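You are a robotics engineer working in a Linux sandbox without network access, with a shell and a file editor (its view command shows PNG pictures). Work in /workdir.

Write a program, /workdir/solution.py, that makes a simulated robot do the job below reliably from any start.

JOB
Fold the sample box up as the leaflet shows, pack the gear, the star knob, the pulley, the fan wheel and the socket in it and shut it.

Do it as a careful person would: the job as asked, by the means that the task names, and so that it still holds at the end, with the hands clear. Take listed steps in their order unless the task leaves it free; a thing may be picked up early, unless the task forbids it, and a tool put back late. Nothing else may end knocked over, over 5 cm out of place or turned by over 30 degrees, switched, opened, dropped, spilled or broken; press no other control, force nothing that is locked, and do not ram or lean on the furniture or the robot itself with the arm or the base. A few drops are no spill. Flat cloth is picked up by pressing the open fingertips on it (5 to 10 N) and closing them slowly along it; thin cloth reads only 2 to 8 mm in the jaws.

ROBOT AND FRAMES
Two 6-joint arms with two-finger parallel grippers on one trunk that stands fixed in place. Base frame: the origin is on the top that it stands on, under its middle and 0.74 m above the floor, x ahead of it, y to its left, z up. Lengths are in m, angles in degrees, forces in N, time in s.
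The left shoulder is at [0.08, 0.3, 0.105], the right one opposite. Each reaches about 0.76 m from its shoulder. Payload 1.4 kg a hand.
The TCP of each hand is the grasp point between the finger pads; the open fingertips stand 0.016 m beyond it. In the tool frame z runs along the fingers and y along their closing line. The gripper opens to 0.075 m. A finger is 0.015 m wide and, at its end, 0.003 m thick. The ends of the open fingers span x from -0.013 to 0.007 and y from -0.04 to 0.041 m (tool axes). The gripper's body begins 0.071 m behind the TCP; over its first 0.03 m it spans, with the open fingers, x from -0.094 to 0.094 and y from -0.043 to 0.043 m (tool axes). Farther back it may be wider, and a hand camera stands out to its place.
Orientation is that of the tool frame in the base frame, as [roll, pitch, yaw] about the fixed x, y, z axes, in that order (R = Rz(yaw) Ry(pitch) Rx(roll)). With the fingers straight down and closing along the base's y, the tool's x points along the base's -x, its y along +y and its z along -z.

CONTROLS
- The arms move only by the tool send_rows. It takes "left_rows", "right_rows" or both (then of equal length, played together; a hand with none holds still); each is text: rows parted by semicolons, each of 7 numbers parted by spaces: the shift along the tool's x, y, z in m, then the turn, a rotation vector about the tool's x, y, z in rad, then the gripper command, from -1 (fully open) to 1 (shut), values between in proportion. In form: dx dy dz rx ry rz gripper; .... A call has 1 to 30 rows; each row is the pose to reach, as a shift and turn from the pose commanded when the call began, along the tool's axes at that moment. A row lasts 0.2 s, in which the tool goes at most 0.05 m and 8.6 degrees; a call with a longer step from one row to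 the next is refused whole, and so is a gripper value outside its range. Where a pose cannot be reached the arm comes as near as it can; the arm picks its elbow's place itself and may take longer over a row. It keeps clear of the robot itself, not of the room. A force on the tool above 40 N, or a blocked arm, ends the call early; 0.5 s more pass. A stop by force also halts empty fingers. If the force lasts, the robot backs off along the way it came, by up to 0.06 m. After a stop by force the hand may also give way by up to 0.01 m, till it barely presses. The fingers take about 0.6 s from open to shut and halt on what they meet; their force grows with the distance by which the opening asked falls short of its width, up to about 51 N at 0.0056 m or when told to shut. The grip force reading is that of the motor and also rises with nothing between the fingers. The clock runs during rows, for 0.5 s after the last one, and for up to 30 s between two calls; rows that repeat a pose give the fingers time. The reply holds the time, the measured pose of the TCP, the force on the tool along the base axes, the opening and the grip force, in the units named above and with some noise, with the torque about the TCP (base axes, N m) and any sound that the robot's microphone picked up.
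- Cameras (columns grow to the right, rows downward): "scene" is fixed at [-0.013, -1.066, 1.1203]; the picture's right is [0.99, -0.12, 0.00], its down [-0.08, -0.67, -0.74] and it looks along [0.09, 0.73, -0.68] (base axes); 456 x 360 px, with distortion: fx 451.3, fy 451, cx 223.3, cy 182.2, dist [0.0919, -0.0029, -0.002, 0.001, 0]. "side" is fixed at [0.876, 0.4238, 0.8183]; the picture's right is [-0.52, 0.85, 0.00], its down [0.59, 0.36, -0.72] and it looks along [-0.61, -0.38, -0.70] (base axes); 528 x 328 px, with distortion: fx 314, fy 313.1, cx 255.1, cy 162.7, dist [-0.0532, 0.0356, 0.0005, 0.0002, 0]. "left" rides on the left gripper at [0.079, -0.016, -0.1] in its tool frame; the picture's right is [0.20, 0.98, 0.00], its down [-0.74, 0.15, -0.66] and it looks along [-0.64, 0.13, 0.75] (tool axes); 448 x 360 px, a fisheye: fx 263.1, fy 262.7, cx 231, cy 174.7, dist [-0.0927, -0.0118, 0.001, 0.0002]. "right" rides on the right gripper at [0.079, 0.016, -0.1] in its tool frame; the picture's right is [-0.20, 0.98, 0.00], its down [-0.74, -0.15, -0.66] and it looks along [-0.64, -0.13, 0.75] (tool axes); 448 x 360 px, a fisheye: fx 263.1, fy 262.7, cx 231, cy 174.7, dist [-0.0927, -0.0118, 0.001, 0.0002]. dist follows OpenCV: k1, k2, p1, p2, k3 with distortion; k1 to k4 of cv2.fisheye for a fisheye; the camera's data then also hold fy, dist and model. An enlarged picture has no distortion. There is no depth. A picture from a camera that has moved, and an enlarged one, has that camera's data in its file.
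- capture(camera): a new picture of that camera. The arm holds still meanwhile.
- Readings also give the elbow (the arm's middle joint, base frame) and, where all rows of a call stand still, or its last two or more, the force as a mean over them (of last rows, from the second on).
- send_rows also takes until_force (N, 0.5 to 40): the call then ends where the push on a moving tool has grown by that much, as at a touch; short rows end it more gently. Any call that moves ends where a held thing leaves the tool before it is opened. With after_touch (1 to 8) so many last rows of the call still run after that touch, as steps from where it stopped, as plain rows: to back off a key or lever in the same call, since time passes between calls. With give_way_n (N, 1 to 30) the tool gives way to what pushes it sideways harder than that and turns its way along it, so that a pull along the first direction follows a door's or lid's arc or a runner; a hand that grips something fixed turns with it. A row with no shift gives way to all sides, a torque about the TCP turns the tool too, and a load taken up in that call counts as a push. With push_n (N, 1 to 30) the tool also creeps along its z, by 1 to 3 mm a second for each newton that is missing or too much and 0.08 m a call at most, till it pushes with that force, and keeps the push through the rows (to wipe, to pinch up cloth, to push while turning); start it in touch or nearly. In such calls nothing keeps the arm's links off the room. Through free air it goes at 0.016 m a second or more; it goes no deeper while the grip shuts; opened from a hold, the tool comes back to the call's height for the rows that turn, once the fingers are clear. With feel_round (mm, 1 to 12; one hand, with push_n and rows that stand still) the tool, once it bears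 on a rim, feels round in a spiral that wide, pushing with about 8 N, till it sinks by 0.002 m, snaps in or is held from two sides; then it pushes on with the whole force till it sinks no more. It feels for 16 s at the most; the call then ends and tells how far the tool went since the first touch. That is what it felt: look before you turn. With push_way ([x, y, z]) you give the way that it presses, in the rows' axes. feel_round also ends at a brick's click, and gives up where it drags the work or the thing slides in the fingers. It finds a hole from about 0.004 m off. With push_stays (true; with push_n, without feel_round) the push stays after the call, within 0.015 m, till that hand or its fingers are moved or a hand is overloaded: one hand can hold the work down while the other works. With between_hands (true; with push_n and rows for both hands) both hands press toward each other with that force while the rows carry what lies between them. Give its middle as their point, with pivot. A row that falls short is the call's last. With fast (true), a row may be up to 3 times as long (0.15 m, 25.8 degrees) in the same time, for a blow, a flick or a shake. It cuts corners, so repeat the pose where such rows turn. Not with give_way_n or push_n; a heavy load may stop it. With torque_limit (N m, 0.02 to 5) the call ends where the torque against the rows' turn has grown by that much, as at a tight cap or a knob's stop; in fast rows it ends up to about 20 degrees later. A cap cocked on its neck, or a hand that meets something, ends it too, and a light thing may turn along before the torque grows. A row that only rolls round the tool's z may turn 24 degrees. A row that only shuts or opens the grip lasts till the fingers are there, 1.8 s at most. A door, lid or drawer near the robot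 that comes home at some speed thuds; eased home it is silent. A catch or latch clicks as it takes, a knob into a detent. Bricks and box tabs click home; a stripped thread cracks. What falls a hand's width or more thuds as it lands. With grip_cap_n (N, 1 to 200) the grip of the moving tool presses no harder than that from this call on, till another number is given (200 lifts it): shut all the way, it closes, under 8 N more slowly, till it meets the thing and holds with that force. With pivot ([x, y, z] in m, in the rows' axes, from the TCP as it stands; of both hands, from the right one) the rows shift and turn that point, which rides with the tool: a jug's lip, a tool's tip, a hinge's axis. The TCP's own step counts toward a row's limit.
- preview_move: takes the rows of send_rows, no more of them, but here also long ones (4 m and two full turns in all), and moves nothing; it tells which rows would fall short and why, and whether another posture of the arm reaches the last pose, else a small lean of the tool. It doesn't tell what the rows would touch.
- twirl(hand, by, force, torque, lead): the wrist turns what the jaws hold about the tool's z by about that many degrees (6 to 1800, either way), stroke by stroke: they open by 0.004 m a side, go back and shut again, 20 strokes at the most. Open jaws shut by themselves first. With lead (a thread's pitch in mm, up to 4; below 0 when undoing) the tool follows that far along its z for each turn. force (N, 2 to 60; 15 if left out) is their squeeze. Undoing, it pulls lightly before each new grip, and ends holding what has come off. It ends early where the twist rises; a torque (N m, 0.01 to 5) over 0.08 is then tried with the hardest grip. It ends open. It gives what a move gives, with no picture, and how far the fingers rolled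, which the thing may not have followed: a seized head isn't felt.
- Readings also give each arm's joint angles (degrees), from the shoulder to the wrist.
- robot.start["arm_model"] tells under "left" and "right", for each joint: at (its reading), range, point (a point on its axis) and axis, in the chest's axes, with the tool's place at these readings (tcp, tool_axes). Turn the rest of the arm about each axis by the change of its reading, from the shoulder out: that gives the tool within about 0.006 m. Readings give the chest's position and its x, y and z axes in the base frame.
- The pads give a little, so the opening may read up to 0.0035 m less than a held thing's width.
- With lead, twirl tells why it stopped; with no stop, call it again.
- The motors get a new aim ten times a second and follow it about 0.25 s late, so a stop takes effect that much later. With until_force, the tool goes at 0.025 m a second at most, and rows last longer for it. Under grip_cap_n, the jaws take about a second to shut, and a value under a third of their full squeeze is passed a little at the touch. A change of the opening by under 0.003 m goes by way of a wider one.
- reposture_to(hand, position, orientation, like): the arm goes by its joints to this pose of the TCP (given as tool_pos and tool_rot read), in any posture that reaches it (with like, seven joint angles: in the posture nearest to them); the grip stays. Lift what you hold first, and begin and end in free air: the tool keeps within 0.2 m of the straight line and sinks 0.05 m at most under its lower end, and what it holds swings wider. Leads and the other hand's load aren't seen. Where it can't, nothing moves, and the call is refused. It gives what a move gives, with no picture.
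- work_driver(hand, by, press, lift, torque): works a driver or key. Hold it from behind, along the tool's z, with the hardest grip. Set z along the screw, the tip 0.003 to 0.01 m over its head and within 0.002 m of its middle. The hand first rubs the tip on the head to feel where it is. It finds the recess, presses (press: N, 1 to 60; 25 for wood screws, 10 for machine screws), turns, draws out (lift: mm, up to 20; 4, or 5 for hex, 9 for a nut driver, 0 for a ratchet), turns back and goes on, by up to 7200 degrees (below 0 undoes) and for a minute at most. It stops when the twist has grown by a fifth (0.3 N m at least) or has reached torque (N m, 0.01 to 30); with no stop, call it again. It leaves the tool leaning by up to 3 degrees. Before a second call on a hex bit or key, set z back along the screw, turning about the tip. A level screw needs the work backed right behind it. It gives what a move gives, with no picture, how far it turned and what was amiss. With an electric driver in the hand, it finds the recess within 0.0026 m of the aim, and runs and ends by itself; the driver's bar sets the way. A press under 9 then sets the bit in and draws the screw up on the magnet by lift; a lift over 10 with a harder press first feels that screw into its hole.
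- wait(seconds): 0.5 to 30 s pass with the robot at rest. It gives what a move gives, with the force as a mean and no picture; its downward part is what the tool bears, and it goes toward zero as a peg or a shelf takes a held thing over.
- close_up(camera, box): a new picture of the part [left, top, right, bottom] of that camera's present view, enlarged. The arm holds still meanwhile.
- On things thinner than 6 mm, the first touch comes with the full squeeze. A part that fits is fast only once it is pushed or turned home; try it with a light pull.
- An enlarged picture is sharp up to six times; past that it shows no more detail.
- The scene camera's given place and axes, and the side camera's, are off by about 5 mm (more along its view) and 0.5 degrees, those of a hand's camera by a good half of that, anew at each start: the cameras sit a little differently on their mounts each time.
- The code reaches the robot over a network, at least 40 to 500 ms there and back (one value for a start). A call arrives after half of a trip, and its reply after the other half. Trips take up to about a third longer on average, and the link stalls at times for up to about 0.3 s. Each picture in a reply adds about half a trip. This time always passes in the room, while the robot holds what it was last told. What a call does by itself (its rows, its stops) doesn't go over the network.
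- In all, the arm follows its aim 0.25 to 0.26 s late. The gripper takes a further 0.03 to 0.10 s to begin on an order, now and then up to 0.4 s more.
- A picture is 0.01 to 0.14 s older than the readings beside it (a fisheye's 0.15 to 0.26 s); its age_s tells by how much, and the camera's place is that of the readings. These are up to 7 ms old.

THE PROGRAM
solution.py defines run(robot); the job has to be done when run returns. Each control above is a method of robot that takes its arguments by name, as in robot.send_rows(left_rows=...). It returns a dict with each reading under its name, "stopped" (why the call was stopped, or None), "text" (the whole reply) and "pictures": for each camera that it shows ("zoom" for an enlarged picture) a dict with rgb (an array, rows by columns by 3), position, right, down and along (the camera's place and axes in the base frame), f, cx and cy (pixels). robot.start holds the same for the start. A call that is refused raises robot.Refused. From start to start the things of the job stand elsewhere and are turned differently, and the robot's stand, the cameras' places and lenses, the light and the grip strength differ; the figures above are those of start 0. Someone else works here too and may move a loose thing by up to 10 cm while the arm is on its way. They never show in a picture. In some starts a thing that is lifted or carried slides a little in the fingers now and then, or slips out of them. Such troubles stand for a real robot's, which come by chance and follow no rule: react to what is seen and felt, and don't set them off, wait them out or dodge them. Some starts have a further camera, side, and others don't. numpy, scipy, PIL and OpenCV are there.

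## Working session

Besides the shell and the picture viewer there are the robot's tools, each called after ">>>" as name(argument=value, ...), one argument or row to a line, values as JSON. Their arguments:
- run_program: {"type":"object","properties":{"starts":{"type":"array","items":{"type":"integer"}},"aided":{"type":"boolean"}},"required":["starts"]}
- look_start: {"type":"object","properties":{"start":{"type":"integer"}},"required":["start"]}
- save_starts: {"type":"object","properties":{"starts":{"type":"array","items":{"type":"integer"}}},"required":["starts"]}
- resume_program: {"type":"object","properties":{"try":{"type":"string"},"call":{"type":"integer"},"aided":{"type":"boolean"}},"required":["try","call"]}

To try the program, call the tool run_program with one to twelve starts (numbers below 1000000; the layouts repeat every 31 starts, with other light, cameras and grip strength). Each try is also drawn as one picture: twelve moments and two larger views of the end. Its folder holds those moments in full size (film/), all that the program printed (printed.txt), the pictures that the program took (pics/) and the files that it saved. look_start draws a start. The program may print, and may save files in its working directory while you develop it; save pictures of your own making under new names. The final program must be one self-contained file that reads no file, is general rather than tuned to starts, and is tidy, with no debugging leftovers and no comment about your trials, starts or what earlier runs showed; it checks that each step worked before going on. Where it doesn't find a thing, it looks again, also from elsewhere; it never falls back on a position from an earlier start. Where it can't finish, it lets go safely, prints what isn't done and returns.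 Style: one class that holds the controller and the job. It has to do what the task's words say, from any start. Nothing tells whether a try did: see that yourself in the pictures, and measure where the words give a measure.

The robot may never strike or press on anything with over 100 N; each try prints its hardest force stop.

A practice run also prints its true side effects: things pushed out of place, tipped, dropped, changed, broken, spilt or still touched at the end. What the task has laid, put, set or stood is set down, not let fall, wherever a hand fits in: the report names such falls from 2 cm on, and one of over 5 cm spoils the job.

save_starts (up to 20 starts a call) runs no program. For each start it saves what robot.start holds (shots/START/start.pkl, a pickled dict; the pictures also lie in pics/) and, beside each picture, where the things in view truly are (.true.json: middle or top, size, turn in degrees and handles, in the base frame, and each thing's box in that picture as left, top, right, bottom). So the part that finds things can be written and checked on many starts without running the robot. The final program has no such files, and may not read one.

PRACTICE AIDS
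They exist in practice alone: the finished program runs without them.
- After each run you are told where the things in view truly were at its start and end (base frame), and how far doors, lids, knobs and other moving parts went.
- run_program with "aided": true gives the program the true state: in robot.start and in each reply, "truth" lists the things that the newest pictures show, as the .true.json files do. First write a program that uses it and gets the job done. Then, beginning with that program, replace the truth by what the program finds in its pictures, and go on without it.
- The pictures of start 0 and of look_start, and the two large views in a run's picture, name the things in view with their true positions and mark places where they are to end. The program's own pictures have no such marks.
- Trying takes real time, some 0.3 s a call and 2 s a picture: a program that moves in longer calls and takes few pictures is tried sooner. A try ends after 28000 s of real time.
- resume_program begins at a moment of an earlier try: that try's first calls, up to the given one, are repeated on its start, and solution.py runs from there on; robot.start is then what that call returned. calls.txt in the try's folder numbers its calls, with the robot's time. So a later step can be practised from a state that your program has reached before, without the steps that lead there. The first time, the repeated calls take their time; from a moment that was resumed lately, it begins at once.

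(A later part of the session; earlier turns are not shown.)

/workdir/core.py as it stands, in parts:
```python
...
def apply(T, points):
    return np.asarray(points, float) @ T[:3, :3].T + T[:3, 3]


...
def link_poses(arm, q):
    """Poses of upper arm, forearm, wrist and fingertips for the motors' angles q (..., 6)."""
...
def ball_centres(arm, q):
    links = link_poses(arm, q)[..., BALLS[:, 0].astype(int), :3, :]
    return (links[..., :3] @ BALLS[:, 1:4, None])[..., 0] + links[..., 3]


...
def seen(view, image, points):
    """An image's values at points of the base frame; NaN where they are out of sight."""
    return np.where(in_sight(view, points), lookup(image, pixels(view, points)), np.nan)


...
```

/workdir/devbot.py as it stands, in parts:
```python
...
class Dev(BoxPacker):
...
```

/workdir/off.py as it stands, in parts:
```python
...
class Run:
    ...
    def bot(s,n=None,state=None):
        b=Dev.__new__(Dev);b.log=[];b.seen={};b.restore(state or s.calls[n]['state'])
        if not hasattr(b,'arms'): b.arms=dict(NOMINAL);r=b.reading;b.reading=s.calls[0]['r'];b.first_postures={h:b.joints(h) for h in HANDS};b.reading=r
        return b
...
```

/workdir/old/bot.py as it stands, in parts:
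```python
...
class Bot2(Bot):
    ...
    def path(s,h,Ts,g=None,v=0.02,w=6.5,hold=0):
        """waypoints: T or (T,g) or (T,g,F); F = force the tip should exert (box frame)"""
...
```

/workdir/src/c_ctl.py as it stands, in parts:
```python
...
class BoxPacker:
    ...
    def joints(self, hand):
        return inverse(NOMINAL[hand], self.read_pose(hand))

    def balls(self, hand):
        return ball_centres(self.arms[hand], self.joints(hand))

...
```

```bash
cd /workdir && for s in 94 118; do echo "--- $s"; awk '/MARK.*pack the socket/{f=1} f{print}' runs/054_start$s/dev.txt | grep -v "holder\|MARK" | cut -c1-170 | head -28; done
```

```text
--- 94
566 station [313 -23] 1 merit 1.00 
  plan bw l lf m0.90: l (-1, 15, 0) | r (-1, 0, 0) [0.0 -72]
571 look  | err box [2.2 -0.2] -0.0  share 0.83 cpu 0.1
576 look  | err box [2.2 0.9] -0.1  share 0.84 cpu 0.1
578 rise l at [-1.6 94 165] lag [1.6 2.4 -0.5] F [-2.6 1.3 -1.4] w 0.0 l=4
580 over l at [-1.5 84 127] lag [1.5 1.4 -1.6] F [0.1 0.8 2.4] w 0.0 
582 over l at [-0.4 87 72] lag [0.4 3.3 -3.7] F [-1.0 -0.1 2.1] w 45.3 bw=90 lbe=89 rbe=89
584 over l at [-2.0 64 57] lag [2.0 3.4 -2.2] F [-1.6 7.3 5.0] w 49.1 lbe=92 l=35 rbe=92
586 over l at [-1.9 62 53] lag [1.9 2.7 -0.3] F [-1.0 3.1 1.6] w 47.4 l=50
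588 over l at [-1.9 59 49] lag [1.9 3.0 -0.2] F [-2.2 3.8 1.1] w 45.5 l=63
590 relax l at [-0.2 61 48] lag [0.2 0.7 0.5] F [-1.7 -0.2 3.1] w 45.6 lbe=90
594 look rbe=90 | err box [0.9 -0.3] -0.0 lbe-5 rbe-6 share 0.86 cpu 0.1
596 tuck r at [1.3 -74 94] lag [-1.3 0.7 -1.1] F [0.6 -1.3 1.8] w 0.0 l=66 lf=56
598 tuck r at [1.0 -68 83] lag [-1.0 0.5 -0.0] F [-0.4 -3.5 1.0] w 0.0 bw=86 l=72 lf=71
600 tuck r at [0.5 -59 78] lag [-0.5 -1.8 1.4] F [2.9 -3.8 1.0] w 0.0 bw=84 l=74 lf=97
602 tuck r at [0.1 -52 77] lag [-0.1 -4.9 -2.0] F [0.1 -5.6 1.3] w 0.0 lf=117
604 tuck r at [-1.0 -52 66] lag [1.0 -6.9 -3.1] F [0.8 -2.3 0.1] w 0.0 lf=115
606 tuck r at [-0.0 -55 56] lag [0.0 -7.4 -5.0] F [-0.2 -0.7 0.8] w 0.0 lf=108
608 clasp l at [0.1 49 49] lag [-0.1 11.3 -6.0] F [-1.7 5.1 7.7] w 42.5 moved [-0.7 -10.7] -0 bw=90 l=69 lf=131
610 free r at [1.6 -64 76] lag [-1.6 12.3 6.2] F [-1.1 -3.8 -1.1] w 0.0 moved [-0.1 -15.7] 0 l=62 lf=125
612 press r at [0.4 -66 42] lag [-0.4 13.8 5.1] F [0.0 -3.8 1.0] w 0.0 moved [-0.7 -8.3] 0 bw=85 l=81 lf=110
618 look moved [-3.3 -2.6] 3 bw=64 lbe=87 l=52 lf=71 | err box [2.0 -0.7] 0.1 l+6 lf-14 share 0.67 cpu 0.4
  plan bw l lf m1.00: l (-1, 0, 0) | r (-1, 0, 0) [0.0 -72]
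623 look  | err box [1.2 -0.8] -0.0 l+3 lf-7 share 0.74 cpu 0.2
643 look l=42 | err box [1.3 -1.3] -0.9 lf-7 l+13 share 0.42 cpu 1.1
shut the lid: the box is not seen as it should be
643 station [311 -26] 2 merit 1.00 
  plan bw l lf m0.96: l (-1, 0, 0) | r (-1, 0, 0) [0.0 -72]
--- 118
539 station [310 -59] 1 merit 1.00 
  plan bw l lf m1.00: l (-1, 0, 0) | r (-1, 0, 0) [0.0 -72]
543 look  | err box [1.4 -0.5] 0.2 lf+21 share 0.52 cpu 0.1
548 look  | err box [1.4 -0.4] -0.2 lf+22 share 0.50 cpu 0.1
550 rise l at [-1.8 97 164] lag [1.8 -0.7 -0.5] F [-2.1 1.7 -1.6] w 0.2 l=4
552 over l at [-2.5 85 128] lag [2.5 0.6 -3.3] F [0.5 1.0 1.9] w 0.2 bw=83
554 over l at [-3.1 88 70] lag [3.1 1.2 -1.9] F [0.2 0.6 2.7] w 45.1 bw=89 lbe=89 rbe=89
556 over l at [-3.4 65 58] lag [3.4 1.6 -3.7] F [1.8 5.4 4.1] w 49.2 l=33
558 over l at [-3.0 61 53] lag [3.0 2.0 -1.3] F [0.2 3.5 1.5] w 47.2 l=48
560 over l at [-2.7 58 49] lag [2.7 2.7 -0.9] F [-1.7 4.2 2.4] w 45.2 l=62
562 relax l at [-0.9 61 47] lag [0.9 0.1 1.1] F [-1.9 -0.1 3.7] w 45.3 l=64
566 look  | err box [1.2 0.1] 0.4 lf+19 lbe-6 rbe-6 share 0.73 cpu 0.1
568 tuck r at [0.1 -72 97] lag [-0.1 -1.7 -2.1] F [0.8 -2.0 2.0] w 0.3 l=70
570 tuck r at [-0.7 -63 86] lag [0.7 -4.3 -2.9] F [-0.3 -1.1 1.4] w 0.3 moved [-1.2 2.6] -0 bw=86 l=77
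572 tuck r at [-1.1 -54 84] lag [1.1 -6.8 -4.1] F [1.6 -0.7 1.6] w 0.3 moved [-1.1 3.6] -0 l=80
574 tuck r at [-2.7 -49 80] lag [2.7 -7.4 -5.2] F [3.0 -5.8 2.1] w 0.7 moved [-2.4 7.6] -1 
576 tuck r at [-2.5 -51 70] lag [2.5 -7.7 -6.5] F [-0.9 -2.5 3.2] w 0.2 moved [-2.4 8.2] -1 l=85
578 tuck r at [-2.3 -53 58] lag [2.3 -8.8 -7.0] F [1.4 -1.3 1.4] w 0.1 moved [-2.4 8.6] -1 l=89
580 clasp l at [0.5 57 41] lag [-0.5 2.0 0.9] F [-0.8 0.8 -0.1] w 42.5 bw=89 l=86 lf=26
582 free r at [-1.1 -52 86] lag [1.1 0.1 -3.9] F [0.4 -0.4 0.4] w 0.1 l=84
584 press r at [0.6 -52 50] lag [-0.6 -0.2 -3.4] F [-0.1 -1.5 8.1] w 0.0 l=90 lf=3
604 look moved [-1.9 -2.4] -0 bw=49 l=52 lf=15 | err box [1.4 -0.5] -0.1 lf+32 lbe-5 rbe-5 share 0.82 cpu 1.6
  plan bw l lf m1.00: l (-1, 0, 0) | r (-1, 0, 0) [0.0 -72]
608 look lf=17 | err box [1.2 0.0] 0.2 lf+30 share 0.78 cpu 0.1
613 look  | err box [0.9 0.3] 0.3 lf+30 share 0.68 cpu 0.1
615 rise l at [-1.7 -7.5 152] lag [1.7 4.4 -26] F [0.7 11.2 13.2] w 0.0 moved [0.2 -2.9] -1 f=12 llw=91 l=61 rlw=90
617 over l at [-1.3 14.6 111] lag [1.3 6.0 -15.4] F [-0.3 1.3 6.9] w 0.0 moved [0.1 0.1] -2 bw=77 f=0 lbe=99
619 over l at [-3.3 46 84] lag [3.3 10.7 -33] F [1.5 -1.6 15.0] w 44.2 moved [0.1 0.1] -2 bw=82 lbe=94 llw=92 l=65 rbe=93
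```

```bash
cd /workdir && grep -n "lf\|flap" runs/054_start118/dev.txt | sed -n '/fold the back wall/,$p;1,0p' | head -0; awk '/MARK.*lift the right lid wing/{f=1} f{print} /MARK.*fold the lid flap/{exit}' runs/054_start118/dev.txt | cut -c1-170 | grep -v holder; echo ---0; awk '/MARK.*fold the right front ear/{f=1} f{print}' runs/054_start0/dev.txt | cut -c1-220 | head -14; for s in 12 97 102; do echo "--- $s"; awk '/MARK.*pack the socket/{f=1} f{print}' runs/054_start$s/dev.txt | grep -v "holder\|MARK\|rise\|over\|look  |\|plan" | cut -c1-150 | tail -14; done
```

```text
== MARK 354 lift the right lid wing t=559 cpu=35
  plan lf m0.72: l (1, 0, 28) 
359 look  | err box [1.9 -0.9] -0.1 rlw-4 share 0.81 cpu 0.2
364 nip 64.8 48.6 0.1 
369 nip 63.0 44.4 2.4 
374 nip 56.7 30.7 13.4 
380 look moved [-3.0 -26] 0 bw=37 f=37 lf=29 | err box [3.6 0.1] 0.4 lf+35 share 0.56 cpu 0.3
== MARK 380 lift the lid flap t=600 cpu=35
  plan llw m0.88: r (-1, 24, 0, 0) | l (0, 0, 0) [40 195]
385 look moved [-3.7 0.0] -0  | err box [1.5 -2.7] -0.0 rlw-7 lf+34 share 0.77 cpu 0.1
390 look bw=41 f=41 | err box [1.4 -1.5] 0.0 rlw-7 llw-3 lf+37 lbe-3 share 0.77 cpu 0.1
396 over r at [-57 204 11.8] lag [-1.3 0.5 1.2] F [-2.8 1.0 2.8] w 0.1 llw=158
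401 look llw=93 | err box [1.0 -1.6] 0.0 rlw-8 lf+35 share 0.77 cpu 0.2
== MARK 401 fold the left lid wing t=633 cpu=37
  plan rlw m0.78: l (-1, 12, 18, -22) | r (225, 15, 95) [-40 165]
407 look  | err box [1.3 0.8] -0.3 lf+25 rlw-6 share 0.80 cpu 0.1
412 look  | err box [1.6 -0.1] -0.1 rlw-5 lf+22 share 0.72 cpu 0.1
420 over l at [58 229 11.4] lag [-2.0 -2.7 2.2] F [0.5 1.8 2.2] w 0.1 rlw=158
425 look rlw=93 | err box [1.3 -0.2] -0.3 lf+22 share 0.82 cpu 0.2
== MARK 425 fold the right lid wing t=667 cpu=37
== MARK 425 fold the lid flap t=667 cpu=37
---0
== MARK 177 fold the right front ear t=272 cpu=15
  plan lfe m1.00: r (60, 0.5, 28, 0) | l (180, 15, -95) [45 55]
  >> 179 right hand out of reach, approached as far as the arm can: row 1 (row 1: the arm would meet the other arm; short by 0.031 m and 7.0 degrees)
fold the left front ear: the right arm was stopped: out of reach
179 station [304 -9.2] 46 merit 1.00 
  plan lfe m1.00: r (60, 0.5, 28, 0) | l (180, 15, -95) [45 55]
  >> 180 right hand out of reach, approached as far as the arm can: row 1 (row 1: the arm would meet the other arm; short by 0.03 m and 7.0 degrees)
fold the left front ear: the right arm was stopped: out of reach
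180 station [304 -9.2] 46 merit 1.00 
  plan lfe m0.99: r (60, 0.5, 28, 0) | l (180, 15, -95) [45 55]
  >> 181 right hand out of reach, approached as far as the arm can: row 1 (row 1: the arm would meet the other arm; short by 0.03 m and 7.0 degrees)
fold the left front ear: the right arm was stopped: out of reach
181 station [304 -9.2] 46 merit 1.00 
  plan lfe m1.08: r (60, 0.5, 28, 0) | l (225, 15, 95) [45 55]
--- 12
884 relax l at [-2.2 51 61] lag [2.2 10.7 -12.0] F [-0.7 -0.8 15.1] w 44.8 moved [-6.7 44] 0 bw=89 l=93 lf=86
894 look moved [-6.5 43] 0  | err box [1.2 -0.5] 0.5 l-27 lbe-5 rbe-7 share 0.72 cpu 0.7
896 tuck r at [-1.0 -69 80] lag [1.0 -0.4 3.9] F [-3.2 -2.7 -0.9] w 0.0 
898 tuck r at [-2.6 -68 77] lag [2.6 -1.6 4.6] F [1.2 0.1 0.7] w 0.0 
900 tuck r at [-4.4 -55 79] lag [4.4 -7.6 -0.3] F [-1.4 -2.0 0.1] w 0.0 
902 tuck r at [-3.5 -46 81] lag [3.5 -12.3 -7.1] F [-1.5 -1.6 -0.2] w 0.0 
904 tuck r at [-3.2 -48 70] lag [3.2 -13.6 -8.0] F [-0.1 0.6 1.7] w 0.0 
906 tuck r at [-2.9 -51 56] lag [2.9 -12.4 -6.7] F [-0.6 0.0 1.3] w 0.0 
908 clasp l at [5.1 37 57] lag [-5.1 23 -13.6] F [-0.7 -1.3 8.3] w 42.6 moved [1.1 31] -1 bw=87 l=95
910 free r at [-1.4 -53 80] lag [1.4 0.0 3.2] F [-1.5 -1.9 -1.1] w 0.0 moved [1.1 31] -1 
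912 press r at [-3.4 -58 40] lag [3.4 5.0 7.8] F [0.8 -0.7 1.2] w 0.0 moved [1.1 31] -1 
926 look moved [-4.0 47] -0 lf=84 | err box [1.1 -1.4] 0.0 l-4 lbe-6 rbe-7 share 0.76 cpu 1.0
DONE
end n 928 t 1171 real 2385 cpu 50
--- 97
586 relax l at [-1.3 60 47] lag [1.3 1.7 1.3] F [-1.0 -0.0 2.7] w 46.1 moved [-3.0 -2.3] 0 lbe=89
590 look moved [-3.0 -2.3] 0 lf=53 rbe=90 | err box [2.9 1.0] -0.1 lf+3 lbe-4 rbe-6 llw+3 share 0.75 cpu 0.1
592 tuck r at [-0.9 -74 93] lag [0.9 0.4 -0.5] F [-0.4 -0.1 1.0] w 0.0 moved [-2.9 -1.0] 0 
594 tuck r at [-1.4 -69 79] lag [1.4 1.3 2.8] F [-1.6 -1.7 -0.2] w 0.0 moved [-2.9 -1.0] 0 bw=86 l=76 lf=63
596 tuck r at [-2.0 -62 75] lag [2.0 0.6 3.7] F [2.0 -5.7 0.4] w 0.0 moved [-2.9 -0.0] 0 lf=88
598 tuck r at [-2.4 -57 72] lag [2.4 -0.2 1.9] F [1.8 -8.3 1.2] w 0.0 moved [-2.9 1.6] 0 l=78 lf=105
600 tuck r at [-2.3 -56 62] lag [2.3 -3.2 -0.2] F [0.5 -4.3 1.6] w 0.0 moved [-3.2 5.6] -0 l=81 lf=100
602 tuck r at [-2.6 -58 52] lag [2.6 -4.6 -1.9] F [-0.8 -4.1 2.4] w 0.0 moved [-3.6 8.6] -0 l=85 lf=90
604 clasp l at [-4.1 62 43] lag [4.1 -2.6 0.2] F [-0.1 11.3 12.6] w 42.9 moved [-3.6 6.0] -0 bw=89 lf=99
606 free r at [-1.1 -53 83] lag [1.1 1.0 -0.7] F [-2.1 -0.3 -0.6] w 0.0 moved [-2.9 -7.4] 0 bw=86 l=87 lf=90
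608 press r at [-1.4 -55 44] lag [1.4 2.6 2.7] F [1.5 0.8 2.1] w 0.0 moved [-2.9 -7.4] 0 l=94 lf=85
614 look moved [-2.9 -7.4] 0  | err box [2.0 -0.3] -0.4 l-5 lbe-5 share 0.76 cpu 0.3
DONE
end n 616 t 859 real 1583 cpu 34
--- 102
609 relax l at [0.3 61 48] lag [-0.3 0.6 0.9] F [-2.3 0.1 3.0] w 45.2 lbe=90
613 look rbe=90 | err box [0.6 0.1] -0.1 rbe-5 share 0.85 cpu 0.1
615 tuck r at [0.9 -73 95] lag [-0.9 0.3 -2.2] F [1.4 -0.1 1.2] w 0.8 l=65 lf=59
617 tuck r at [0.6 -68 83] lag [-0.6 0.2 0.4] F [0.6 -3.3 1.0] w 0.7 bw=86 l=71 lf=73
619 tuck r at [0.2 -59 80] lag [-0.2 -1.7 -0.0] F [2.3 -4.5 0.6] w 0.3 bw=85 l=73 lf=95
621 tuck r at [0.2 -52 78] lag [-0.2 -4.6 -2.6] F [0.8 -5.8 1.8] w 0.3 lf=116
623 tuck r at [-1.5 -52 69] lag [1.5 -6.7 -5.5] F [-0.6 -2.4 1.9] w 0.5 
625 tuck r at [-1.5 -55 58] lag [1.5 -7.3 -6.5] F [0.9 -1.0 2.2] w 0.6 l=75 lf=109
627 clasp l at [0.0 53 47] lag [-0.0 6.8 -3.4] F [-2.0 5.5 6.0] w 41.6 moved [-0.6 -5.5] 0 bw=90 l=73 lf=131
629 free r at [-0.0 -54 84] lag [0.0 2.0 -2.2] F [1.7 -0.1 -0.1] w 0.5 moved [-0.6 -5.5] 0 l=75 lf=96
631 press r at [0.4 -55 46] lag [-0.4 2.7 1.3] F [-0.2 -0.0 1.2] w 0.4 moved [-0.6 -5.5] 0 bw=88 l=92 lf=87
637 look moved [-0.6 -5.5] 0  | err box [1.2 -0.2] -0.2 l-3 share 0.81 cpu 0.4
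DONE
end n 639 t 1196 real 1943 cpu 46
```

```bash
cd /workdir && awk '/MARK.*pack the socket/{f=1} f{print}' runs/054_start12/dev.txt | grep -v "holder\|MARK" | cut -c1-150 | head -42 | tail -36;  grep -h "^[a-z].*: \|RESYNC\|>> .*\(stopp\|reach\|lean\)" runs/054_start{12,102,94,97,118}/dev.txt | cut -c1-140 | sort | uniq -c | sort -rn | head; grep MARK runs/054_start102/dev.txt | awk '{printf "%s ", $(NF-1)}'
```

```text
610 over l at [-1.6 86 70] lag [1.6 1.8 -2.7] F [0.7 0.5 1.3] w 45.3 bw=89 lbe=89 rbe=89
612 over l at [-2.4 64 59] lag [2.4 2.2 -4.9] F [0.1 11.6 10.8] w 49.4 lbe=91 l=33 rbe=91
614 over l at [-2.1 61 53] lag [2.1 2.4 -2.0] F [4.7 4.4 3.3] w 47.8 l=49
616 over l at [-1.3 58 47] lag [1.3 2.6 0.8] F [-1.6 4.5 2.2] w 45.3 l=67
618 relax l at [0.2 61 46] lag [-0.2 -0.0 1.3] F [-1.1 0.2 3.6] w 45.5 lbe=89 rbe=89
622 look  | err box [1.6 -1.5] 0.5 rbe-8 lbe-5 share 0.85 cpu 0.1
624 tuck r at [-0.4 -74 89] lag [0.4 0.0 2.5] F [0.2 -0.3 1.4] w 0.0 
626 tuck r at [-0.5 -68 78] lag [0.5 0.1 3.6] F [-0.7 -2.2 1.1] w 0.0 bw=86 l=75 lf=64
628 tuck r at [-1.0 -60 74] lag [1.0 -1.6 4.5] F [1.0 -4.9 1.5] w 0.0 lf=90
630 tuck r at [-1.8 -53 71] lag [1.8 -4.0 2.6] F [-0.1 -5.7 1.9] w 0.0 moved [-2.3 3.5] -1 lf=108
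632 tuck r at [-2.9 -54 62] lag [2.9 -6.0 0.0] F [1.1 -2.9 2.0] w 0.0 moved [-2.3 3.9] -1 l=76
634 tuck r at [-2.3 -55 51] lag [2.3 -7.0 -1.4] F [0.7 -2.3 1.6] w 0.0 moved [-1.9 6.9] -1 l=80 lf=102
636 clasp l at [-0.3 62 41] lag [0.3 -2.4 1.2] F [-1.1 9.9 8.1] w 42.2 moved [-1.9 5.2] -1 bw=88 l=86
638 free r at [-0.9 -52 79] lag [0.9 -0.4 2.8] F [-0.1 0.0 -0.3] w 0.0 moved [-2.9 -3.8] -1 bw=86 l=88 lf=89
640 press r at [-0.5 -54 42] lag [0.5 1.8 4.7] F [0.6 -0.6 2.8] w 0.0 moved [-2.9 -3.8] -1 l=94 lf=85
646 look moved [-2.9 -3.8] -1  | err box [1.9 -2.2] 0.5 l-5 rbe-7 lbe-5 share 0.81 cpu 0.4
  plan bw l lf m0.90: l (-1, 15, 0) | r (-1, 0, 0) [0.0 -72]
651 look moved [-1.9 2.2] -0  | err box [1.7 -1.9] 0.5 l-5 rbe-7 lbe-5 share 0.83 cpu 0.2
656 look  | err box [2.1 -0.4] 0.2 l-5 lbe-4 share 0.85 cpu 0.1
658 rise l at [-0.9 -31 55] lag [0.9 -1.7 4.3] F [-0.2 0.4 -1.2] w 0.1 
660 over l at [-0.9 5.1 48] lag [0.9 -1.4 3.2] F [2.8 -1.9 0.6] w 0.1 
662 over l at [2.3 33 65] lag [-2.3 16.7 -37] F [-2.7 -9.8 15.2] w 43.2 moved [-2.1 3.5] -0 
664 over l at [-0.0 58 71] lag [0.0 9.9 -15.5] F [1.5 -4.2 3.6] w 48.5 moved [-2.4 6.5] -0 
666 over l at [-0.9 52 67] lag [0.9 12.5 -15.0] F [-1.1 2.3 6.5] w 47.3 moved [-2.4 6.5] -0 
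668 over l at [-0.5 46 63] lag [0.5 16.1 -14.7] F [0.1 2.6 8.6] w 45.2 moved [-2.4 6.5] -0 bw=90 l=92 lf=88
670 relax l at [1.6 49 62] lag [-1.6 12.6 -13.9] F [-4.4 2.0 12.9] w 45.1 moved [-2.4 6.5] -0 bw=88 l=94 lf=85
674 look moved [-2.1 6.5] -0  | err box [1.7 -1.6] 0.6 l-26 lbe-4 rbe-6 share 0.61 cpu 0.1
676 tuck r at [-0.6 -67 81] lag [0.6 -0.7 2.5] F [-0.5 -0.8 -1.0] w 0.0 
678 tuck r at [-0.9 -66 78] lag [0.9 -2.3 3.2] F [0.8 -1.8 1.5] w 0.0 
680 tuck r at [-2.3 -55 77] lag [2.3 -6.2 1.7] F [-2.1 -0.4 -0.1] w 0.0 
682 tuck r at [-2.0 -47 77] lag [2.0 -10.6 -3.5] F [-0.3 -0.8 1.1] w 0.0 
684 tuck r at [-2.2 -49 66] lag [2.2 -10.8 -4.3] F [0.0 0.4 2.0] w 0.0 
686 tuck r at [-2.7 -53 53] lag [2.7 -9.5 -3.7] F [-0.5 0.1 0.5] w 0.0 
688 clasp l at [1.7 39 57] lag [-1.7 20 -13.7] F [0.2 1.6 15.8] w 41.7 
690 free r at [-1.8 -52 79] lag [1.8 0.1 2.8] F [-2.8 0.0 -1.3] w 0.0 
692 press r at [-1.3 -55 41] lag [1.3 3.2 6.3] F [-0.5 -0.7 0.8] w 0.0 
     12 shut the lid: the box is not seen as it should be
      3 fold the left back ear: the right arm was stopped: out of reach
      2 roll the inner wall home: the tabs have not clicked home
      1 637 RESYNC 26.94658325426897 6.49899667557847 
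      1   >> 301 right hand out of reach, approached as far as the arm can: row 10 (row 10: the arm would meet the other arm; short by 0.016 m and 0
      1   >> 280 right hand out of reach, approached as far as the arm can: row 10 (row 10: the arm would meet the other arm; short by 0.008 m and 0
      1   >> 266 right hand out of reach, approached as far as the arm can: row 10 (row 10: the arm would meet the other arm; short by 0.01 m and 0.
t=92 t=172 t=258 t=317 t=358 t=389 t=409 t=519 t=596 t=639 t=682 t=722 t=758 t=807 t=844 t=890 t=932 t=995 t=1022 t=1052 t=1081 t=1111 t=1187 
```

```bash
cd /workdir && cat > t41.py <<'EOF'
from off import *
import re
def near(A,B):
    d=cdist(A,B)-RADII[:,None]-RADII;i,j=np.unravel_index(d.argmin(),d.shape);return '%.0f L%s R%s'%(d.min(),BALLS[i],BALLS[j])
for d in sorted(glob.glob('runs/05[234]_*')):
    if not os.path.exists(d+'/dev.txt'): continue
    ms=list(re.finditer(r'>> (\d+) (.*(?:meet|leant).*)',open(d+'/dev.txt').read()))
    if not ms: continue
    R=Run(d[5:])
    for m in ms[:3]:
        n=int(m[1]);b=R.bot(n);b.reading=R.calls[n]['r'];q={h:b.joints(h) for h in HANDS}
        print(d[5:],n,m[2][60:140]);print('    nominal',near(*[ball_centres(NOMINAL[h],q[h]) for h in HANDS]),'| true',near(*[b.balls(h) for h in HANDS]),*(np.degrees(q[h]) for h in HANDS))
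EOF
python3 t41.py; sed -n '/MARK.*raise/,$p' runs/054_start3/dev.txt | grep station
```

```text
054_start0 179 ow 1 (row 1: the arm would meet the other arm; short by 0.031 m and 7.0 degrees)
    nominal 11 L[0.0 264 0.0 0.0 45] R[2.0 70 0.0 0.0 41] | true 26 L[0.0 264 0.0 0.0 45] R[2.0 70 0.0 0.0 41] [33 47 49 69 69 47] [70 16.7 95 62 104 -41]
054_start0 180 ow 1 (row 1: the arm would meet the other arm; short by 0.03 m and 7.0 degrees)
    nominal 11 L[0.0 264 0.0 0.0 45] R[2.0 70 0.0 0.0 41] | true 26 L[0.0 264 0.0 0.0 45] R[2.0 70 0.0 0.0 41] [33 47 49 69 69 47] [70 16.7 95 62 104 -41]
054_start0 181 ow 1 (row 1: the arm would meet the other arm; short by 0.03 m and 7.0 degrees)
    nominal 11 L[0.0 264 0.0 0.0 45] R[2.0 70 0.0 0.0 41] | true 25 L[0.0 264 0.0 0.0 45] R[2.0 70 0.0 0.0 41] [33 47 49 69 69 47] [70 16.7 95 62 104 -41]
054_start102 301 ow 10 (row 10: the arm would meet the other arm; short by 0.016 m and 0.0 degree
    nominal 22 L[0.0 264 0.0 0.0 45] R[2.0 70 0.0 0.0 41] | true 28 L[0.0 264 0.0 0.0 45] R[2.0 70 0.0 0.0 41] [38 43 68 59 80 -50] [66 15.7 102 49 109 -70]
054_start118 266 ow 10 (row 10: the arm would meet the other arm; short by 0.01 m and 0.0 degrees
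    nominal 27 L[1.0 90 0.0 60 36] R[2.0 70 0.0 0.0 41] | true 28 L[0.0 264 0.0 0.0 45] R[2.0 70 0.0 0.0 41] [37 43 69 57 79 -55] [64 16.5 100 53 108 -70]
054_start3 265 ow 9 (row 9: the arm would meet the other arm; short by 0.005 m and 0.0 degrees)
    nominal 22 L[0.0 264 0.0 0.0 45] R[2.0 70 0.0 0.0 41] | true 30 L[0.0 264 0.0 0.0 45] R[2.0 70 0.0 0.0 41] [37 43 69 58 79 -51] [67 15.3 103 48 106 -69]
054_start3 266 ow 3 (row 3: the arm would meet the other arm; short by 0.012 m and 0.0 degrees)
    nominal 22 L[0.0 264 0.0 0.0 45] R[2.0 70 0.0 0.0 41] | true 30 L[0.0 264 0.0 0.0 45] R[2.0 70 0.0 0.0 41] [37 43 69 58 79 -51] [67 15.4 103 48 106 -69]
054_start3 267 ow 3 (row 3: the arm would meet the other arm; short by 0.011 m and 0.0 degrees)
    nominal 22 L[0.0 264 0.0 0.0 45] R[2.0 70 0.0 0.0 41] | true 30 L[0.0 264 0.0 0.0 45] R[2.0 70 0.0 0.0 41] [37 43 69 58 79 -51] [67 15.4 102 48 106 -69]
054_start94 280 ow 10 (row 10: the arm would meet the other arm; short by 0.008 m and 0.0 degree
    nominal 28 L[0.0 264 0.0 0.0 45] R[2.0 70 0.0 0.0 41] | true 23 L[0.0 264 0.0 0.0 45] R[2.0 70 0.0 0.0 41] [37 43 70 58 77 -51] [65 16.8 99 54 108 -67]
236 station [368 -79] 45 merit 0.28 
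236 station [347 -100] 45 merit 0.28 
236 station [389 -57] 45 merit 0.28 
236 station [325 -121] 45 merit 0.00 
236 station [411 -36] 45 merit 0.50 
```

```bash
cd /workdir && cat > t42.py <<'EOF'
from off import *
import re
S=[]
for d in sorted(glob.glob('runs/05[234]_*')):
    L=pickle.load(open(d+'/log.pkl','rb'));b=Dev.__new__(Dev)
    for l in L['calls']:
        if l['control']!='send_rows': continue
        b.reading=l['r'];q={h:b.joints(h) for h in HANDS};A,B=[ball_centres(NOMINAL[h],q[h]) for h in HANDS]
        D=cdist(A,B)-RADII[:,None]-RADII;bad=any('meet the other' in str(v) for v in l['r'].values())
        if D.min()<40: S.append((d[5:],l['n'],bad,D,q))
pickle.dump(S,open('gaps.pkl','wb'))
good=np.min([s[3] for s in S if not s[2]],0)
for s in S:
    if s[2]:
        D=s[3];o=np.dstack(np.unravel_index(np.argsort(D,None),D.shape))[0][:7]
        print(s[0],s[1],' '.join('L%d-R%d %.0f(%.0f)'%(i,j,D[i,j],good[i,j]) for i,j in o))
o=np.dstack(np.unravel_index(np.argsort(good,None),good.shape))[0][:25]
print(' '.join('L%d-R%d %.0f'%(i,j,good[i,j]) for i,j in o))
print({i:tuple(map(int,b)) for i,b in enumerate(BALLS)})
print(np.histogram([s[3].min() for s in S],range(0,45,5)))
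EOF
python3 t42.py
```

```text
054_start0 179 L1-R15 11(12) L6-R15 33(33) L1-R14 42(42) L7-R15 43(28) L1-R16 51(51) L5-R15 56(26) L7-R16 59(46)
054_start0 180 L1-R15 11(12) L6-R15 33(33) L1-R14 42(42) L7-R15 43(28) L1-R16 51(51) L5-R15 56(26) L7-R16 59(46)
054_start0 181 L1-R15 11(12) L6-R15 33(33) L1-R14 42(42) L7-R15 43(28) L1-R16 50(51) L5-R15 56(26) L7-R16 59(46)
054_start0 182 L1-R15 11(12) L6-R15 33(33) L1-R14 42(42) L7-R15 43(28) L1-R16 51(51) L5-R15 56(26) L7-R16 59(46)
054_start0 183 L1-R15 11(12) L6-R15 33(33) L1-R14 42(42) L7-R15 43(28) L1-R16 51(51) L5-R15 56(26) L7-R16 59(46)
054_start0 184 L1-R15 11(12) L6-R15 33(33) L1-R14 42(42) L7-R15 43(28) L1-R16 51(51) L5-R15 56(26) L7-R16 59(46)
054_start0 185 L1-R15 11(12) L6-R15 33(33) L1-R14 42(42) L7-R15 43(28) L1-R16 51(51) L5-R15 56(26) L7-R16 59(46)
054_start102 301 L1-R15 22(12) L7-R15 30(28) L9-R15 34(28) L7-R16 43(46) L10-R15 44(34) L6-R15 46(33) L9-R16 49(45)
054_start118 266 L9-R15 27(28) L7-R15 28(28) L1-R15 30(12) L10-R15 32(34) L7-R16 40(46) L9-R16 41(45) L10-R16 49(30)
054_start3 265 L1-R15 22(12) L7-R15 30(28) L9-R15 35(28) L10-R15 46(34) L6-R15 46(33) L7-R16 46(46) L1-R14 50(42)
054_start3 266 L1-R15 22(12) L7-R15 30(28) L9-R15 35(28) L10-R15 46(34) L6-R15 46(33) L7-R16 46(46) L1-R14 50(42)
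054_start3 267 L1-R15 22(12) L7-R15 30(28) L9-R15 35(28) L10-R15 46(34) L6-R15 46(33) L7-R16 46(46) L1-R14 50(42)
054_start94 280 L1-R15 28(12) L7-R15 30(28) L9-R15 31(28) L10-R15 38(34) L7-R16 42(46) L9-R16 46(45) L6-R15 53(33)
L38-R27 6 L38-R30 8 L1-R15 12 L11-R8 15 L30-R24 15 L30-R27 16 L38-R24 16 L10-R8 17 L4-R15 17 L24-R30 18 L30-R38 19 L27-R27 22 L27-R30 22 L11-R16 23 L15-R26 23 L38-R19 24 L30-R30 24 L21-R30 25 L15-R23 25 L38-R38 25 L5-R15 26 L3-R15 26 L30-R21 27 L15-R8 27 L15-R13 27
{0: (0, 0, 0, 0, 45), 1: (0, 264, 0, 0, 45), 2: (0, 50, 0, 0, 33), 3: (0, 91, 0, 0, 33), 4: (0, 132, 0, 0, 33), 5: (0, 173, 0, 0, 33), 6: (0, 215, 0, 0, 33), 7: (1, 50, 0, 60, 44), 8: (1, 245, 0, 60, 46), 9: (1, 90, 0, 60, 36), 10: (1, 130, 0, 60, 36), 11: (1, 170, 0, 60, 36), 12: (1, 210, 0, 60, 36), 13: (2, 0, 0, 0, 42), 14: (2, 42, 0, 0, 38), 15: (2, 70, 0, 0, 41), 16: (2, 42, 0, 42, 30), 17: (3, -44, 0, -150, 33), 18: (3, -44, 0, -127, 33), 19: (3, -44, 0, -105, 33), 20: (3, -85, 0, -105, 20), 21: (3, -82, -32, -85, 18), 22: (3, -82, 0, -85, 18), 23: (3, -82, 32, -85, 18), 24: (3, -56, -32, -85, 18), 25: (3, -56, 0, -85, 18), 26: (3, -56, 32, -85, 18), 27: (3, -30, -32, -85, 18), 28: (3, -30, 0, -85, 18), 29: (3, -30, 32, -85, 18), 30: (3, -6, -32, -85, 18), 31: (3, -6, 0, -85, 18), 32: (3, -6, 32, -85, 18), 33: (3, 5, 0, -122, 9), 34: (3, 18, 0, -122, 9), 35: (3, 32, 0, -122, 9), 36: (3, 46, 0, -122, 9), 37: (3, 60, 0, -122, 9), 38: (3, 82, 0, -120, 22)}
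(array([ 0,  1,  8, 10, 15, 28, 45, 65]), array([ 0,  5, 10, 15, 20, 25, 30, 35, 40]))
```

```bash
cd /workdir && cat > t43.py <<'EOF'
from off import *
S=pickle.load(open('gaps.pkl','rb'));seen=set()
for name,n,bad,D,q in S:
    for a,b,Dm in (('left','right',D),('right','left',D.T)):
        i,j=np.unravel_index(Dm[[1,7,9,10]][:,13:17].argmin(),(4,4));g=Dm[[1,7,9,10]][:,13:17].min()
        if g<33 or bad and a=='left':
            P,Q=link_poses(NOMINAL[a],q[a]),link_poses(NOMINAL[b],q[b]);c=ball_centres(NOMINAL[b],q[b])[15];key=tuple(np.round(apply(inv(P[1]),c)/3))
            if key in seen and not bad or (name,bad) in seen and bad: continue
            seen.add(key);seen.add((name,bad))
            print(name,n,'BAD' if bad else '   ',a,'gap %.0f'%g,'R15 in forearm',apply(inv(P[1]),c),'| elbow in wrist',apply(inv(Q[2]),P[1][:3,3]),'L7 in wrist',apply(inv(Q[2]),ball_centres(NOMINAL[a],q[a])[7]))
EOF
python3 t43.py; grep -n "BALLS\|ball" old/shape.py shape.py 2>/dev/null | head -5
```

```text
053_start18 162     left gap 26 R15 in forearm [23 -109 -15.3] | elbow in wrist [182 3.5 6.5] L7 in wrist [179 -52 62]
053_start2 270     left gap 31 R15 in forearm [45 -105 -25] | elbow in wrist [187 -0.2 4.4] L7 in wrist [178 -48 65]
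054_start0 178     left gap 12 R15 in forearm [24 -91 -27] | elbow in wrist [166 0.4 19.6] L7 in wrist [159 -54 75]
054_start0 179 BAD left gap 11 R15 in forearm [24 -91 -27] | elbow in wrist [165 0.3 19.5] L7 in wrist [159 -55 75]
054_start102 160     left gap 32 R15 in forearm [38 -111 14.0] | elbow in wrist [178 16.0 -46] L7 in wrist [186 -34 13.7]
054_start102 298     left gap 31 R15 in forearm [164 -26 -60] | elbow in wrist [103 128 117] L7 in wrist [96 60 155]
054_start102 301 BAD left gap 22 R15 in forearm [81 -65 -29] | elbow in wrist [160 47 38] L7 in wrist [151 -19.9 78]
054_start102 302     left gap 22 R15 in forearm [70 -65 -51] | elbow in wrist [160 47 38] L7 in wrist [159 -6.4 95]
054_start113 169     left gap 32 R15 in forearm [45 -104 -31] | elbow in wrist [176 22 46] L7 in wrist [162 -35 98]
054_start118 263     left gap 30 R15 in forearm [181 -23 -57] | elbow in wrist [88 146 122] L7 in wrist [82 77 159]
054_start118 266 BAD left gap 27 R15 in forearm [95 -62 -23] | elbow in wrist [156 66 43] L7 in wrist [149 -1.7 81]
054_start12 159     left gap 26 R15 in forearm [4.3 -111 -11.6] | elbow in wrist [179 -24 -7.0] L7 in wrist [176 -77 49]
054_start12 301     left gap 28 R15 in forearm [93 -71 -16.8] | elbow in wrist [167 60 34] L7 in wrist [159 -9.1 70]
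054_start3 262     left gap 31 R15 in forearm [162 -30 -56] | elbow in wrist [108 126 113] L7 in wrist [102 58 150]
054_start3 265 BAD left gap 22 R15 in forearm [79 -69 -28] | elbow in wrist [163 44 34] L7 in wrist [156 -22 74]
054_start94 277     left gap 33 R15 in forearm [179 -27 -60] | elbow in wrist [91 142 126] L7 in wrist [85 73 162]
054_start94 280 BAD left gap 28 R15 in forearm [89 -67 -25] | elbow in wrist [158 58 42] L7 in wrist [151 -9.3 80]
054_start94 281     left gap 26 R15 in forearm [77 -66 -48] | elbow in wrist [157 57 41] L7 in wrist [156 3.1 97]
054_start97 286     left gap 33 R15 in forearm [89 -85 -11.7] | elbow in wrist [177 55 27] L7 in wrist [167 -11.6 67]
```

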